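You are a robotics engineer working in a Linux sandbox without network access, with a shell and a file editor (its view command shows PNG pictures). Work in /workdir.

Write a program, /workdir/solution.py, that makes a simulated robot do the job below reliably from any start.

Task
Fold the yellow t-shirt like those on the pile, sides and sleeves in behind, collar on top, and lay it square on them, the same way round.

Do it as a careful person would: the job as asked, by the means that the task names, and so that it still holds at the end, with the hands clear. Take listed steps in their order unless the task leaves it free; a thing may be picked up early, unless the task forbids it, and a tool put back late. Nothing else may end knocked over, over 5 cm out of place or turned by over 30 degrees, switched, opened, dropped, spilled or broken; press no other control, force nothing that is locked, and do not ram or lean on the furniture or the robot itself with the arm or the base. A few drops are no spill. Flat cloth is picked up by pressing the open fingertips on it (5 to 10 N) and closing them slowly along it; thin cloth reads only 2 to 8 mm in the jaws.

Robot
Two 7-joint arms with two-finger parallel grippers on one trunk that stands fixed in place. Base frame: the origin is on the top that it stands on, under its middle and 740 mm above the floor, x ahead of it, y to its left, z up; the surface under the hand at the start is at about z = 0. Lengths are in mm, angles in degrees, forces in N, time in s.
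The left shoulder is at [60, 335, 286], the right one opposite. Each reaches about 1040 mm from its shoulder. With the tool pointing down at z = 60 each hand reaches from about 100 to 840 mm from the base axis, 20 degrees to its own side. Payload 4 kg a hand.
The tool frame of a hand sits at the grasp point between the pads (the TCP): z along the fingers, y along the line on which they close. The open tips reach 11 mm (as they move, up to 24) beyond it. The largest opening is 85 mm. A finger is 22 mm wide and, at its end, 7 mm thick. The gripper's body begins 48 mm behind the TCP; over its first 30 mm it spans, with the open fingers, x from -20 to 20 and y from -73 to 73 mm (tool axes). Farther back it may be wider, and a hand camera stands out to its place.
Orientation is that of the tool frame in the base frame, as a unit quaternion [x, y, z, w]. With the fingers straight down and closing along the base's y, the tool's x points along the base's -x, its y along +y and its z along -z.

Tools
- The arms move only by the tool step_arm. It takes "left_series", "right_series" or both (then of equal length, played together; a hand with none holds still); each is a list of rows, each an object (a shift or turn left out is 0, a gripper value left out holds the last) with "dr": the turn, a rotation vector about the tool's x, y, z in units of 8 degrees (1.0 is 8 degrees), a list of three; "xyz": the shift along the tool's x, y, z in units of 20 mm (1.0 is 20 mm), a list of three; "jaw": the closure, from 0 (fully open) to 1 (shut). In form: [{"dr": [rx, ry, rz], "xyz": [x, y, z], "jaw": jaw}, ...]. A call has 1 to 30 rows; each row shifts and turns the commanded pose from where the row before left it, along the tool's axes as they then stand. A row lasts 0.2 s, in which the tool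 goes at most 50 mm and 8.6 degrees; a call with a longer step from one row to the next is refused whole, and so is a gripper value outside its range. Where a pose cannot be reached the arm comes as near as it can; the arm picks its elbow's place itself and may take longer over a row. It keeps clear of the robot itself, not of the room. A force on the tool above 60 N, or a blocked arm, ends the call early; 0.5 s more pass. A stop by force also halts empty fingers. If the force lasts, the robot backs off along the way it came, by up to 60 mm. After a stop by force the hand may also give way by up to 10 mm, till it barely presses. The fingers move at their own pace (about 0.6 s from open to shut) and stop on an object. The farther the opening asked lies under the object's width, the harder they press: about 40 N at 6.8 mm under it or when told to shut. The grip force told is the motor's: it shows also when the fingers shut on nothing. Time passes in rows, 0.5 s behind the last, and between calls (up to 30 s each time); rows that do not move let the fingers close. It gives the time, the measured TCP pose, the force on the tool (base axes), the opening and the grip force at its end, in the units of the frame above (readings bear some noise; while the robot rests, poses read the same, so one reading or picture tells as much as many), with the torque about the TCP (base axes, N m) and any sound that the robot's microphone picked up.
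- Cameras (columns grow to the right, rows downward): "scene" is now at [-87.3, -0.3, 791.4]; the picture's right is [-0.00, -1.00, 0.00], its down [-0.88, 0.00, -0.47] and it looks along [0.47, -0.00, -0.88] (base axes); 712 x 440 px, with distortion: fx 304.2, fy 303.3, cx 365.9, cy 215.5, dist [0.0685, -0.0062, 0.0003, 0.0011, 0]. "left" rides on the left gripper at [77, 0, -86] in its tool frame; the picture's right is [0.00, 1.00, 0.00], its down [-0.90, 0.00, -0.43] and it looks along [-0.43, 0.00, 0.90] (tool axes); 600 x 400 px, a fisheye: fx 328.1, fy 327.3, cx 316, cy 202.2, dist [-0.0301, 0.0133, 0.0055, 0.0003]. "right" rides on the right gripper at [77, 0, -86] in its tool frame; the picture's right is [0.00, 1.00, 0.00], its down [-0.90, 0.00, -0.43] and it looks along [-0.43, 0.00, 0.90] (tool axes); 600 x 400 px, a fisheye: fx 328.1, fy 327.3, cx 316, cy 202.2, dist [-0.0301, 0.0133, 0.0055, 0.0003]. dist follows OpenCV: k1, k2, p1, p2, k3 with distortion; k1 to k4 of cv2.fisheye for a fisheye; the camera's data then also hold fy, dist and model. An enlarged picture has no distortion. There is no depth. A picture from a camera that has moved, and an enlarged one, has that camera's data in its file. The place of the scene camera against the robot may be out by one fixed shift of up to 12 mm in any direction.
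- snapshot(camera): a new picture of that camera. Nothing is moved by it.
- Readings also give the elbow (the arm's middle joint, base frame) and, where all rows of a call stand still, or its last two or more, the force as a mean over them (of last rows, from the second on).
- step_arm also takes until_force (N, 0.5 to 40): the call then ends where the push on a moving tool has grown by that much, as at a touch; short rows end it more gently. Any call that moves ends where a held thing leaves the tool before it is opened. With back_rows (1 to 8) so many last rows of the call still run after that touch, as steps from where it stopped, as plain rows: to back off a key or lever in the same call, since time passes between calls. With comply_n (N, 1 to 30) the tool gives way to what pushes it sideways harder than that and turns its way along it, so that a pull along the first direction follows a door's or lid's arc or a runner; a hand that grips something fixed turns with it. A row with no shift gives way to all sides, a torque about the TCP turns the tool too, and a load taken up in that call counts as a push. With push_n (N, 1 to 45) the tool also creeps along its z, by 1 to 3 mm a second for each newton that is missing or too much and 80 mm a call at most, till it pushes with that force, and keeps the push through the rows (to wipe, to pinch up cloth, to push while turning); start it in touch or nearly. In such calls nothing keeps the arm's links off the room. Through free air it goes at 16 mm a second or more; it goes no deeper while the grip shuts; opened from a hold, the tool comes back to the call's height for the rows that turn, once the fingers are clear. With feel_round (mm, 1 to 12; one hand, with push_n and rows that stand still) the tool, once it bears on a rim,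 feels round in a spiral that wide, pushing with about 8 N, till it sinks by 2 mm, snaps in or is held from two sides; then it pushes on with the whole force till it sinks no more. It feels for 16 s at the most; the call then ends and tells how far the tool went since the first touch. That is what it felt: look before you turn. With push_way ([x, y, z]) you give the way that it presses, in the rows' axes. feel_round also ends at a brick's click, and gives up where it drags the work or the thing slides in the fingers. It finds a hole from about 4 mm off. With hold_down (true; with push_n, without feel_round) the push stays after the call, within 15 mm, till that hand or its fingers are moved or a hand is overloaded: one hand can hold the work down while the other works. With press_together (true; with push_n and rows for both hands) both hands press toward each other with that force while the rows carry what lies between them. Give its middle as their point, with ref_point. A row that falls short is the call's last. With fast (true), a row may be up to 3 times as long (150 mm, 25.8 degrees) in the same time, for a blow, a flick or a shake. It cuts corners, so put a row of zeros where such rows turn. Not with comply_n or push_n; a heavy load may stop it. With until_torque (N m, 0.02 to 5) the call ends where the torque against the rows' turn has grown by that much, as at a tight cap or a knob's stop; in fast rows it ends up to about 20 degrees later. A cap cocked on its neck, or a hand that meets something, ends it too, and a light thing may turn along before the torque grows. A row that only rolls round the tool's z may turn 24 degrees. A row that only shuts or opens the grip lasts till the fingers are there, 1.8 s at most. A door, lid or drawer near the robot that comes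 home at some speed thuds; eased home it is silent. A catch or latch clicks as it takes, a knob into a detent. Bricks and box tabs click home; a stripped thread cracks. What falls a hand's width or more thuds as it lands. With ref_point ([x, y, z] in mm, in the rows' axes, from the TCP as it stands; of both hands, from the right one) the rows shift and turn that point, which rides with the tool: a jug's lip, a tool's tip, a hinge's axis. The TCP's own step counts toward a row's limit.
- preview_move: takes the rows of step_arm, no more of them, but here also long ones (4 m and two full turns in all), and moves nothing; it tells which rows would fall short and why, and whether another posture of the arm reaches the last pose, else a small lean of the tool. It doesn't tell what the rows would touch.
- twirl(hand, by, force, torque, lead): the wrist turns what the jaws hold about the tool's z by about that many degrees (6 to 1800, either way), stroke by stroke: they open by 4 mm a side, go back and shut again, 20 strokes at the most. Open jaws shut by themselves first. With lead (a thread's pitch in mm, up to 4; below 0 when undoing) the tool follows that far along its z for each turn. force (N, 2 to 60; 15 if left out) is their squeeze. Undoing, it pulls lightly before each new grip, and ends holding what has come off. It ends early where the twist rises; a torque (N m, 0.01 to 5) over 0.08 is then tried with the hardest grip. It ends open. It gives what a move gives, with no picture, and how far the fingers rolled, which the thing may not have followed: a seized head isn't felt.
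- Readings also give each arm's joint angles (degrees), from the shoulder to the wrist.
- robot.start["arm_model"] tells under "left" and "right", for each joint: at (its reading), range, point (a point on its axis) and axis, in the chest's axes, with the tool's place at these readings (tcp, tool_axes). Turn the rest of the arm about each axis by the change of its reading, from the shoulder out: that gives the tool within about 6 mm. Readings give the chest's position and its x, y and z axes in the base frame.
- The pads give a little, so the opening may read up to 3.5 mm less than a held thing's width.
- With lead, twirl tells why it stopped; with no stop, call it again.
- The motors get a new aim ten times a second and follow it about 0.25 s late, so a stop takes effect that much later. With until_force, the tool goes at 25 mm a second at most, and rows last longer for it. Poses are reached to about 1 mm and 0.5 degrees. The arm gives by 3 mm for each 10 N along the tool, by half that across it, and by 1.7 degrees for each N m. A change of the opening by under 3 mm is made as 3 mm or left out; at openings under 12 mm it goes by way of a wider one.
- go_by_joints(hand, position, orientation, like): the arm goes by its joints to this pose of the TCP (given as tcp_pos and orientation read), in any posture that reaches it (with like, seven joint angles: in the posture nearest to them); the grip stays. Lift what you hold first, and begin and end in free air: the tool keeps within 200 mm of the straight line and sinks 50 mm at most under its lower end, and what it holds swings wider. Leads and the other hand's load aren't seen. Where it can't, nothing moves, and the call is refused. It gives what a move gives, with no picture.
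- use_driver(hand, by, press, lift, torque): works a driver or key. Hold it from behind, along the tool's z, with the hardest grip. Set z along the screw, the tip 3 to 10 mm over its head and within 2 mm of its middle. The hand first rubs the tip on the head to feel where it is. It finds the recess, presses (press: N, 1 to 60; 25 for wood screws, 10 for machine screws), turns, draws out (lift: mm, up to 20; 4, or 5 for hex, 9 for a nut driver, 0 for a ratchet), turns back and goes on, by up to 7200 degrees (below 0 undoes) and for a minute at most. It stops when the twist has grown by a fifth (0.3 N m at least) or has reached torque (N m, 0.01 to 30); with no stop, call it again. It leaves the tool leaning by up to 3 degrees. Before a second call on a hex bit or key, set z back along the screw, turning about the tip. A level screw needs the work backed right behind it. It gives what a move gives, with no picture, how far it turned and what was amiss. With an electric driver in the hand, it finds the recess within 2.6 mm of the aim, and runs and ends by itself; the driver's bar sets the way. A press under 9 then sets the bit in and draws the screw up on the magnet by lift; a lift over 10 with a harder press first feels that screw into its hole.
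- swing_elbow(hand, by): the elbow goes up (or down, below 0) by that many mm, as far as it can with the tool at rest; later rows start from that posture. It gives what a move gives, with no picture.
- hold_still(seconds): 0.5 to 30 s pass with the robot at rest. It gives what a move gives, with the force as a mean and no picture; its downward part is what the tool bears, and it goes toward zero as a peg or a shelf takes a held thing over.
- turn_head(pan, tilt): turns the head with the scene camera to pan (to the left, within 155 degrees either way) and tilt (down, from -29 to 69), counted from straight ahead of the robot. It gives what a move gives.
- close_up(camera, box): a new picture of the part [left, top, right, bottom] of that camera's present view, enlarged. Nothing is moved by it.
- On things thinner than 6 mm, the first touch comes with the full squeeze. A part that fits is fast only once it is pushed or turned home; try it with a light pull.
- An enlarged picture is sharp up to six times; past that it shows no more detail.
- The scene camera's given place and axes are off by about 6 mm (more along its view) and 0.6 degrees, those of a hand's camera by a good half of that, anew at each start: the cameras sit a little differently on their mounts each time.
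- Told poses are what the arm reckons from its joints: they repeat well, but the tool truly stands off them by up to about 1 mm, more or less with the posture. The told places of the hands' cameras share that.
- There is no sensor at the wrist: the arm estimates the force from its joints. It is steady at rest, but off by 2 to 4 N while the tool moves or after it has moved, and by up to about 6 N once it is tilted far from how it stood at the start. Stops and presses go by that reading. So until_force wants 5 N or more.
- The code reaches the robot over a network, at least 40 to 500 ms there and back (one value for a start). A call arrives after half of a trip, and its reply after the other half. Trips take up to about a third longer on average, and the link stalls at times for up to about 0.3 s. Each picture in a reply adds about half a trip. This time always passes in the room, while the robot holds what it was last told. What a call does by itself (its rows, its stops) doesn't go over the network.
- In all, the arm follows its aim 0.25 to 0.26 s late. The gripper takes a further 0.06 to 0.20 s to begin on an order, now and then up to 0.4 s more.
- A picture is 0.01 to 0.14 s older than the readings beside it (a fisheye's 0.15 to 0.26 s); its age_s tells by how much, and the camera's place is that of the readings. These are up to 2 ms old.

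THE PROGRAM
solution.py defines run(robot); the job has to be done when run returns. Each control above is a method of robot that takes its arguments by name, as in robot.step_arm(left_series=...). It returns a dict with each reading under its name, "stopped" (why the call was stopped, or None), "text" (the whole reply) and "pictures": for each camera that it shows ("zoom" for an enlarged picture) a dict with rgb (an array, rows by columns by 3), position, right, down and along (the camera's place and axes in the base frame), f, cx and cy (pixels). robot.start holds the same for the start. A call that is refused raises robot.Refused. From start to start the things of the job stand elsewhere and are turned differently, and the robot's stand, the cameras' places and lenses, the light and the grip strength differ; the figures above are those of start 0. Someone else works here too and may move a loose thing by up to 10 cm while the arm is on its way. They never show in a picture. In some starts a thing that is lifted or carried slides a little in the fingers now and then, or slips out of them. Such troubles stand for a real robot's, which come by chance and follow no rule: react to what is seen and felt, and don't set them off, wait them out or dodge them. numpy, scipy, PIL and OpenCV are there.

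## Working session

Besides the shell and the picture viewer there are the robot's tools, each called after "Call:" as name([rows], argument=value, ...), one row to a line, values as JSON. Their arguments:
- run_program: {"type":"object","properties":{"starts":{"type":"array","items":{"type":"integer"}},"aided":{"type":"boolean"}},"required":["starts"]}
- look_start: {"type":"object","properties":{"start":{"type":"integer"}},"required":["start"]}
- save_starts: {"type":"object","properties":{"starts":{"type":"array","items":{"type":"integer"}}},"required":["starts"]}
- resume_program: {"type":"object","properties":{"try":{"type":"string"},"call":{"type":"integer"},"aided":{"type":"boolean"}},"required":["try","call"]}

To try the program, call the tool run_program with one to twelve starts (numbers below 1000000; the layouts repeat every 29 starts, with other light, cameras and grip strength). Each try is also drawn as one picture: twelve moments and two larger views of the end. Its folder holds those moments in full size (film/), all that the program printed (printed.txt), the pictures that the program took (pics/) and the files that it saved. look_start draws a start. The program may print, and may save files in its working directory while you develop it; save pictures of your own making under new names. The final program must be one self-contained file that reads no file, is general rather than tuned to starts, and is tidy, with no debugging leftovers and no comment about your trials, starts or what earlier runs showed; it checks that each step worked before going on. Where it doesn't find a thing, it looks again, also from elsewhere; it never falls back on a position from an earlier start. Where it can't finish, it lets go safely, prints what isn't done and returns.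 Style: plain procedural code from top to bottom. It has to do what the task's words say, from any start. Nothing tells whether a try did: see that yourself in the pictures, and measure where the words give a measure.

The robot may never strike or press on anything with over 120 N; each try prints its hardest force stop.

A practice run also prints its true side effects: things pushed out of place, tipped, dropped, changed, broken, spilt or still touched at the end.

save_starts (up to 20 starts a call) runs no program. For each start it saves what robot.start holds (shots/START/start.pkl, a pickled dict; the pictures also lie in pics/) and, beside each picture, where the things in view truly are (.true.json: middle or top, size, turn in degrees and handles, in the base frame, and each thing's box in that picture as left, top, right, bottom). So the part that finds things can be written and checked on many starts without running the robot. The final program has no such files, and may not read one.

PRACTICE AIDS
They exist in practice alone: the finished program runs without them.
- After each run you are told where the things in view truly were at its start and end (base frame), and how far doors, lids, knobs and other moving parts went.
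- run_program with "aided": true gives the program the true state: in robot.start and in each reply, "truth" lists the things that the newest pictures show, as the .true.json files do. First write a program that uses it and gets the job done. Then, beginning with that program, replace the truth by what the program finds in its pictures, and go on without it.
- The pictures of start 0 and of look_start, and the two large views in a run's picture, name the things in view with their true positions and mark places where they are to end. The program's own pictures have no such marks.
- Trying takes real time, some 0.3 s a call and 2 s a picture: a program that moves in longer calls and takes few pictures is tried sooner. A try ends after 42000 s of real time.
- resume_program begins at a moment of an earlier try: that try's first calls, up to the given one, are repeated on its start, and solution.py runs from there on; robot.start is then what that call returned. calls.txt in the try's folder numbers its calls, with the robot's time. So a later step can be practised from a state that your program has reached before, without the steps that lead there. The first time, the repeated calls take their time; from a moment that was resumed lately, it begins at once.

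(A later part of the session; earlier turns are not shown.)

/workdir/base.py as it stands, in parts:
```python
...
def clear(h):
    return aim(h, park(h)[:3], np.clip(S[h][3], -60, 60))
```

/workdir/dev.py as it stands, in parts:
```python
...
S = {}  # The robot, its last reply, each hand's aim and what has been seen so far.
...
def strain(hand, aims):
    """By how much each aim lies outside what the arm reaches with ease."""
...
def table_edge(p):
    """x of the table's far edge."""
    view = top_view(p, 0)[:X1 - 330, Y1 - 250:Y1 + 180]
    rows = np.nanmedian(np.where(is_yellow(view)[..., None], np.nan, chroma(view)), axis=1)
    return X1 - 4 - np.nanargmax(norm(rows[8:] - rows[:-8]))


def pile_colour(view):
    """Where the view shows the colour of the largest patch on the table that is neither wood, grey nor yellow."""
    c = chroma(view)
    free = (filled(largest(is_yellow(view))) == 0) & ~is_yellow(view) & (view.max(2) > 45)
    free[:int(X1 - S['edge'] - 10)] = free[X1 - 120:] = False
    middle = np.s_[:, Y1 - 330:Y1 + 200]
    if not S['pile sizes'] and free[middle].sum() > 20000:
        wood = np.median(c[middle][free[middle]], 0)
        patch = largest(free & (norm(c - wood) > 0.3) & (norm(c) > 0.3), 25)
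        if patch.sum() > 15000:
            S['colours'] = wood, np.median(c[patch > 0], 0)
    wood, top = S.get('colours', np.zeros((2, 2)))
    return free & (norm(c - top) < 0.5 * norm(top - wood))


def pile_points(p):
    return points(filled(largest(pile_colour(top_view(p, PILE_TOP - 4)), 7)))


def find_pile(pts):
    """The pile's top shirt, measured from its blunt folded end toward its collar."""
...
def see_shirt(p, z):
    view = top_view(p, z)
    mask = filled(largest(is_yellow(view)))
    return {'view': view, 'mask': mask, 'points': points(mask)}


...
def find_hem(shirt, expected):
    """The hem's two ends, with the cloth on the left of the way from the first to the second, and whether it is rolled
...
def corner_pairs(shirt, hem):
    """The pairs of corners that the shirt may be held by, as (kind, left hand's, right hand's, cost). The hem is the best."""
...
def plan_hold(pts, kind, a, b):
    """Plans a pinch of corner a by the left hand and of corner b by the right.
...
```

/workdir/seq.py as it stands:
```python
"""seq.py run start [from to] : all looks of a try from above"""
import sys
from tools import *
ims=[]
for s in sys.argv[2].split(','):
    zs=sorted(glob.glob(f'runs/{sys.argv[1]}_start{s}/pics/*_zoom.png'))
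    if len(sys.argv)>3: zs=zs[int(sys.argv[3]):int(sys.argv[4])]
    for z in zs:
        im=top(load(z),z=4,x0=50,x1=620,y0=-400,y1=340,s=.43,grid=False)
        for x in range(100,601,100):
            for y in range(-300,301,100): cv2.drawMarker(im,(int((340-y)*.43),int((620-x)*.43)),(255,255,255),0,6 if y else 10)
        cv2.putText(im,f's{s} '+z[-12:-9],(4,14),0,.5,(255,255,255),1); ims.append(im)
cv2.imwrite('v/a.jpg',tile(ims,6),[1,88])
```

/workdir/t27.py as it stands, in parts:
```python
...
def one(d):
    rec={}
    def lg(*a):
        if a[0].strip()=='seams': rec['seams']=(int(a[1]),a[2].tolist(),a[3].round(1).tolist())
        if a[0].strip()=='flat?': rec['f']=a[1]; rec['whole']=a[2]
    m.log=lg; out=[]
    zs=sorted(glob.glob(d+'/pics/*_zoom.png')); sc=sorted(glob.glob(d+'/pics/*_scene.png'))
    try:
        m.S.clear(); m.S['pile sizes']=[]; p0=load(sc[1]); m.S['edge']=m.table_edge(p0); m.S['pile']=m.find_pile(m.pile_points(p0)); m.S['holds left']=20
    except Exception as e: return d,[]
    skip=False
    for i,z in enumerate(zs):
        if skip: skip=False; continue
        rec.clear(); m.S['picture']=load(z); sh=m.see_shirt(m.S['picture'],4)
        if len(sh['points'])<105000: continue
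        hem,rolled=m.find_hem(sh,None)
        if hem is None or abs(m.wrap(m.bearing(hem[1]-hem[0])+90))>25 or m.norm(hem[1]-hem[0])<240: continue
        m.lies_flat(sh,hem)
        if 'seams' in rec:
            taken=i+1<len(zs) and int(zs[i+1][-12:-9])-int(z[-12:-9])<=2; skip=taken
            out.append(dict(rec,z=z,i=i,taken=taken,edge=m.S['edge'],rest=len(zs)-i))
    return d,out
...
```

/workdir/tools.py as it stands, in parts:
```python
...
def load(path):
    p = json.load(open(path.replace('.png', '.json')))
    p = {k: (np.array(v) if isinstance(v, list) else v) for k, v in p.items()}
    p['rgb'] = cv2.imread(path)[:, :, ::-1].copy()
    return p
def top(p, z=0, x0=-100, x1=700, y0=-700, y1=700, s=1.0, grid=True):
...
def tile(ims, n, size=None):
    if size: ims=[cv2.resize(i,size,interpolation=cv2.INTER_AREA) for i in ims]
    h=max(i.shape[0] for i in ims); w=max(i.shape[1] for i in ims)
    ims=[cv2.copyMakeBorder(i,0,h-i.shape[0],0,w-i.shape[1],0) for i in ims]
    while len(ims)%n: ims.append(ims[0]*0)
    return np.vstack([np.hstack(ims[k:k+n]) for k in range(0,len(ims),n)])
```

View /workdir/v/a.jpg

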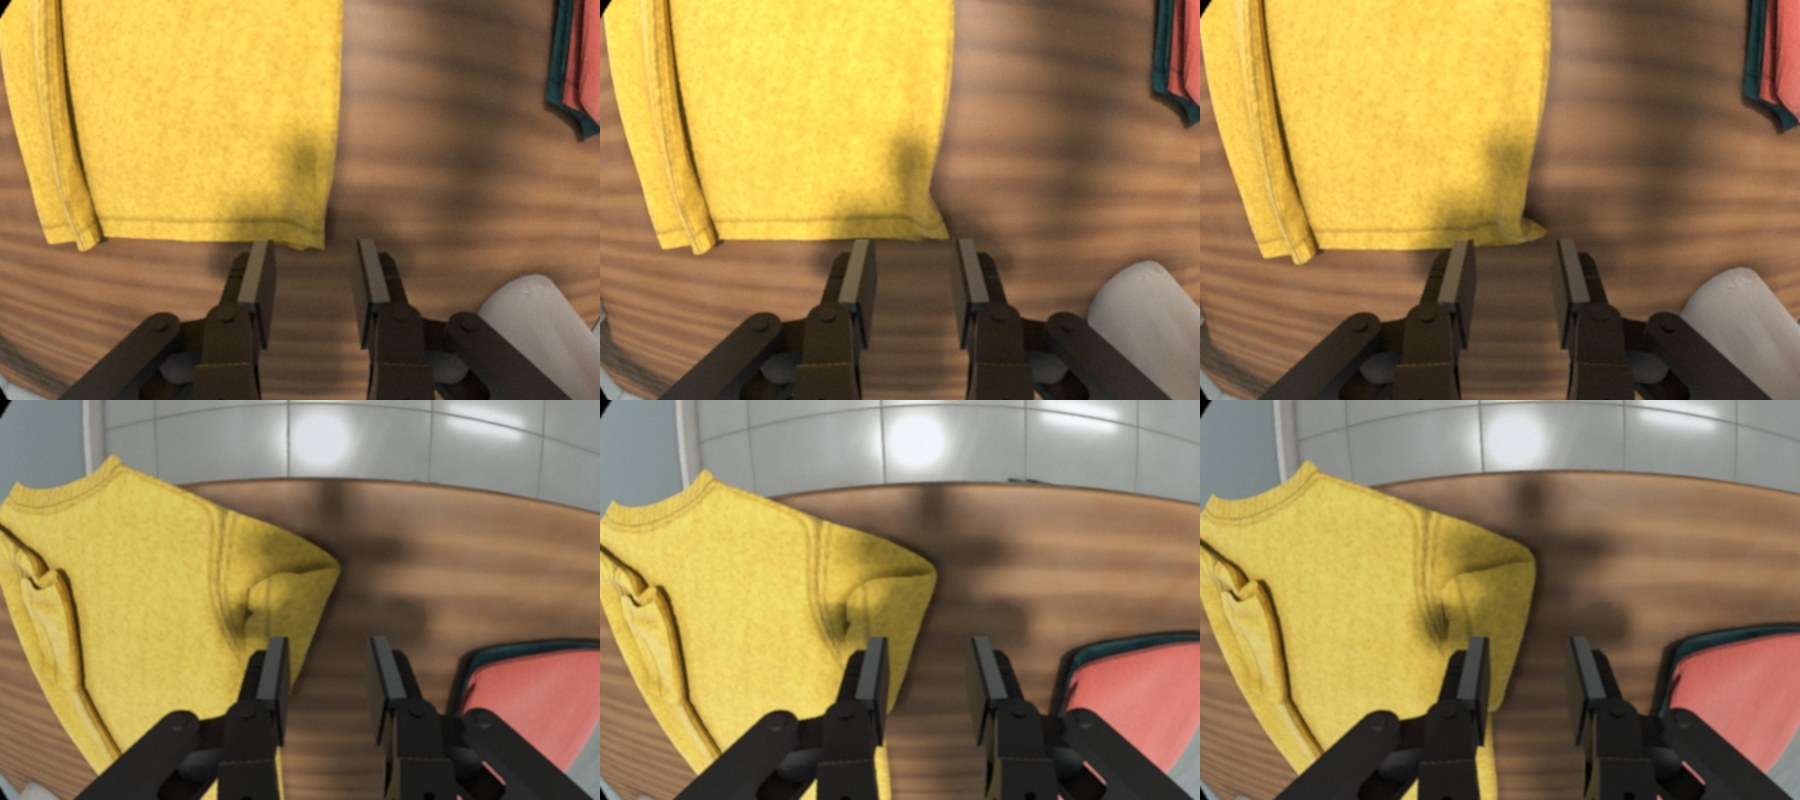

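```bash
cd /workdir; sed -n 118,162p runs/024_start1029/calls.txt | tr '\n' ';'; echo; ls runs/024_start1029/pics/*.png | sed 's/.*\///' | awk -F_ '$1>=125 && $1<=172' | tr '\n' ' '; echo
cat > t29.py <<'E'
import sys,re
from tools import *
import dev as m
np.set_printoptions(precision=0,suppress=True,linewidth=220)
m.log=lambda *a:None
for key in sys.argv[1:]:
    s,n=key.split(':'); d=f'runs/024_start{s}'
    sc=sorted(glob.glob(d+'/pics/*_scene.png'))
    m.S.clear(); m.S['pile sizes']=[]; p0=load(sc[1]); m.S['edge']=m.table_edge(p0); m.S['pile']=m.find_pile(m.pile_points(p0)); m.S['holds left']=20
    m.S.update(left=np.array([470,270,260,0,0,0.]),right=np.array([470,-400,260,0,0,0.]))
    m.S['picture']=load(f'{d}/pics/{n}_zoom.png'); sh=m.see_shirt(m.S['picture'],4); hem,_=m.find_hem(sh,None)
    O=[]
    for kind,a,b,c in m.corner_pairs(sh,hem):
        e,plan,yaws,_=m.plan_hold(sh['points'],kind,a,b); O.append((round(c+e),kind,a,b,plan,yaws))
    print(key)
    for o in sorted(O,key=lambda o:o[0])[:3]: print('  ',*o[:4],*o[4].values(),[round(v) for v in o[5].values()],[m.strain(h,o[4][h][None]+80*m.UP) for h in m.HANDS])
    for f in sorted(glob.glob(d+'/pics/*_left.png')+glob.glob(d+'/pics/*_right.png')):
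        if 0<int(os.path.basename(f)[:3])-int(n)<9: p=load(f); print('     ',f[-13:],p['position'],(100*p['along']))
E
python t29.py 1029:116 1029:131 1029:140 1029:155
python - <<'E'
from tools import *
d='runs/024_start1029/pics/'
fs=[f for f in sorted(glob.glob(d+'*_scene.png')) if 131<int(f[-13:-10])<170]
ims=[cv2.putText(cv2.imread(f),f[-13:],(5,20),0,.6,(0,0,255),2) for f in fs]
cv2.imwrite('v/b.jpg',tile(ims,3,(620,384)),[1,85])
E
python seq.py 024 1027; cp v/a.jpg v/c.jpg
python - <<'E'
from tools import *
import dev as m
ims=[]
for s in (1023,1024,1025,1026,1027,1028,1031,1032,1033,1034):
    d=f'runs/024_start{s}/pics/'; m.S.clear(); m.S['pile sizes']=[]; p0=load(sorted(glob.glob(d+'*_scene.png'))[1]); m.S['edge']=m.table_edge(p0); c=m.find_pile(m.pile_points(p0))['origin']-[108,0]
    s_=1.3; im=top(load(sorted(glob.glob(d+'*_zoom.png'))[-1]),z=58,x0=c[0]-165,x1=c[0]+165,y0=c[1]-145,y1=c[1]+145,s=s_,grid=False)
    for g,col in ((0,(255,0,0)),(25,(0,0,255))): cv2.rectangle(im,(int((145-94.5-g)*s_),int((165-114.5-g)*s_)),(int((145+94.5+g)*s_),int((165+114.5+g)*s_)),col,1)
    ims.append(cv2.putText(im,str(s),(4,14),0,.5,(255,255,255),1))
cv2.imwrite('v/a.jpg',tile(ims,5),[1,88])
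E
rm -f log.txt
```

```text
118 276.2 s snapshot;119 276.7 s close_up;120 281.0 s step_arm;121 281.3 s snapshot;122 281.9 s snapshot;123 282.3 s snapshot;124 284.1 s step_arm;125 292.3 s step_arm;126 296.2 s step_arm;127 301.8 s step_arm;128 304.1 s step_arm;129 307.0 s go_by_joints;130 310.0 s go_by_joints;131 310.2 s snapshot;132 310.8 s snapshot;133 311.3 s close_up;134 315.9 s step_arm;135 320.3 s step_arm;136 320.6 s snapshot;137 321.1 s snapshot;138 321.6 s snapshot;139 323.3 s step_arm;140 325.4 s step_arm;141 327.6 s step_arm;142 332.6 s step_arm;143 335.8 s step_arm;144 338.9 s go_by_joints;145 342.1 s go_by_joints;146 342.4 s snapshot;147 343.0 s snapshot;148 343.5 s close_up;149 348.0 s step_arm;150 348.2 s snapshot;151 348.9 s snapshot;152 349.3 s snapshot;153 351.0 s step_arm;154 353.9 s step_arm;155 357.9 s step_arm;156 363.1 s step_arm;157 365.5 s step_arm;158 369.5 s go_by_joints;159 379.2 s go_by_joints;160 379.5 s snapshot;161 380.0 s snapshot;162 380.5 s close_up;
129_scene.png 130_scene.png 131_zoom.png 138_scene.png 139_scene.png 140_zoom.png 142_scene.png 143_left.png 144_right.png 153_scene.png 154_scene.png 155_zoom.png 158_scene.png 159_left.png 160_right.png 169_scene.png 170_scene.png 171_zoom.png 
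1029:116
   158 hem on the left [196. 162.] [ 146. -222.] [207. 150.  25. -48.  -7.   7.] [ 159. -213.   25.   33.  -21.  -14.] [-90, 90] [array([0.]), array([0.])]
   459 ends [427. 166.] [ 147. -224.] [ 416.  154.   25. -134.   -0.   -0.] [ 160. -215.   25.   36.  -20.  -15.] [-90, 90] [array([0.]), array([0.])]
   739 ends [427. 166.] [ 507. -178.] [ 416.  154.   25. -134.   -0.   -0.] [ 492. -172.   25.  157.   -0.    0.] [-90, 90] [array([0.]), array([0.])]
      /119_left.png [360.  93. 189.] [ 29.  31. -91.]
      120_right.png [ 244. -155.  149.] [-62. -46. -63.]
1029:131
   197 hem on the left [171. 255.] [ 127. -202.] [173. 239.  25. -85.  -2.  30.] [ 143. -200.   25.    5.  -30.   -2.] [-90, 90] [array([0.]), array([0.])]
   498 ends [170. 256.] [ 197. -243.] [172. 240.  25. -83.  -4.  30.] [ 194. -227.   25.   92.    1.  -25.] [-90, 80] [array([0.]), array([0.])]
   532 hem [395.  34.] [171. 255.] [ 375.   34.   25. -135.   -0.   -0.] [171. 235.  25.  35. -12.  -9.] [0, 170] [array([0.]), array([0.])]
1029:140
   197 hem on the left [171. 255.] [ 127. -200.] [173. 239.  25. -85.  -3.  30.] [ 143. -200.   25.    2.  -30.   -1.] [-90, 90] [array([0.]), array([0.])]
   498 ends [169. 256.] [ 197. -243.] [172. 240.  25. -81.  -5.  30.] [ 194. -227.   25.   92.    1.  -25.] [-90, 80] [array([0.]), array([0.])]
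   533 hem [395.  33.] [171. 255.] [ 375.   33.   25. -135.   -0.   -0.] [171. 235.  25.  40. -15. -13.] [0, 175] [array([0.]), array([0.])]
      /143_left.png [202. 126. 149.] [-21.  74. -64.]
      144_right.png [ 255. -202.  142.] [-82.  -1. -57.]
1029:155
   166 hem on the left [220. 267.] [ 166. -214.] [225. 252.  25. -72.  -6.  19.] [ 179. -206.   25.   31.  -17.  -10.] [-90, 90] [array([0.]), array([0.])]
   452 hem [473.  55.] [220. 267.] [ 453.   53.   25. -130.   -0.   -0.] [222. 248.  25.  45. -11. -11.] [0, 175] [array([0.]), array([0.])]
   462 ends [217. 268.] [ 256. -223.] [223. 253.  25. -67.  -8.  18.] [ 252. -208.   25.  106.    6.  -19.] [-90, 90] [array([0.]), array([0.])]
      /159_left.png [400. -12. 189.] [ 28.  33. -90.]
      160_right.png [285. 308. 171.] [-46. -46. -76.]
```

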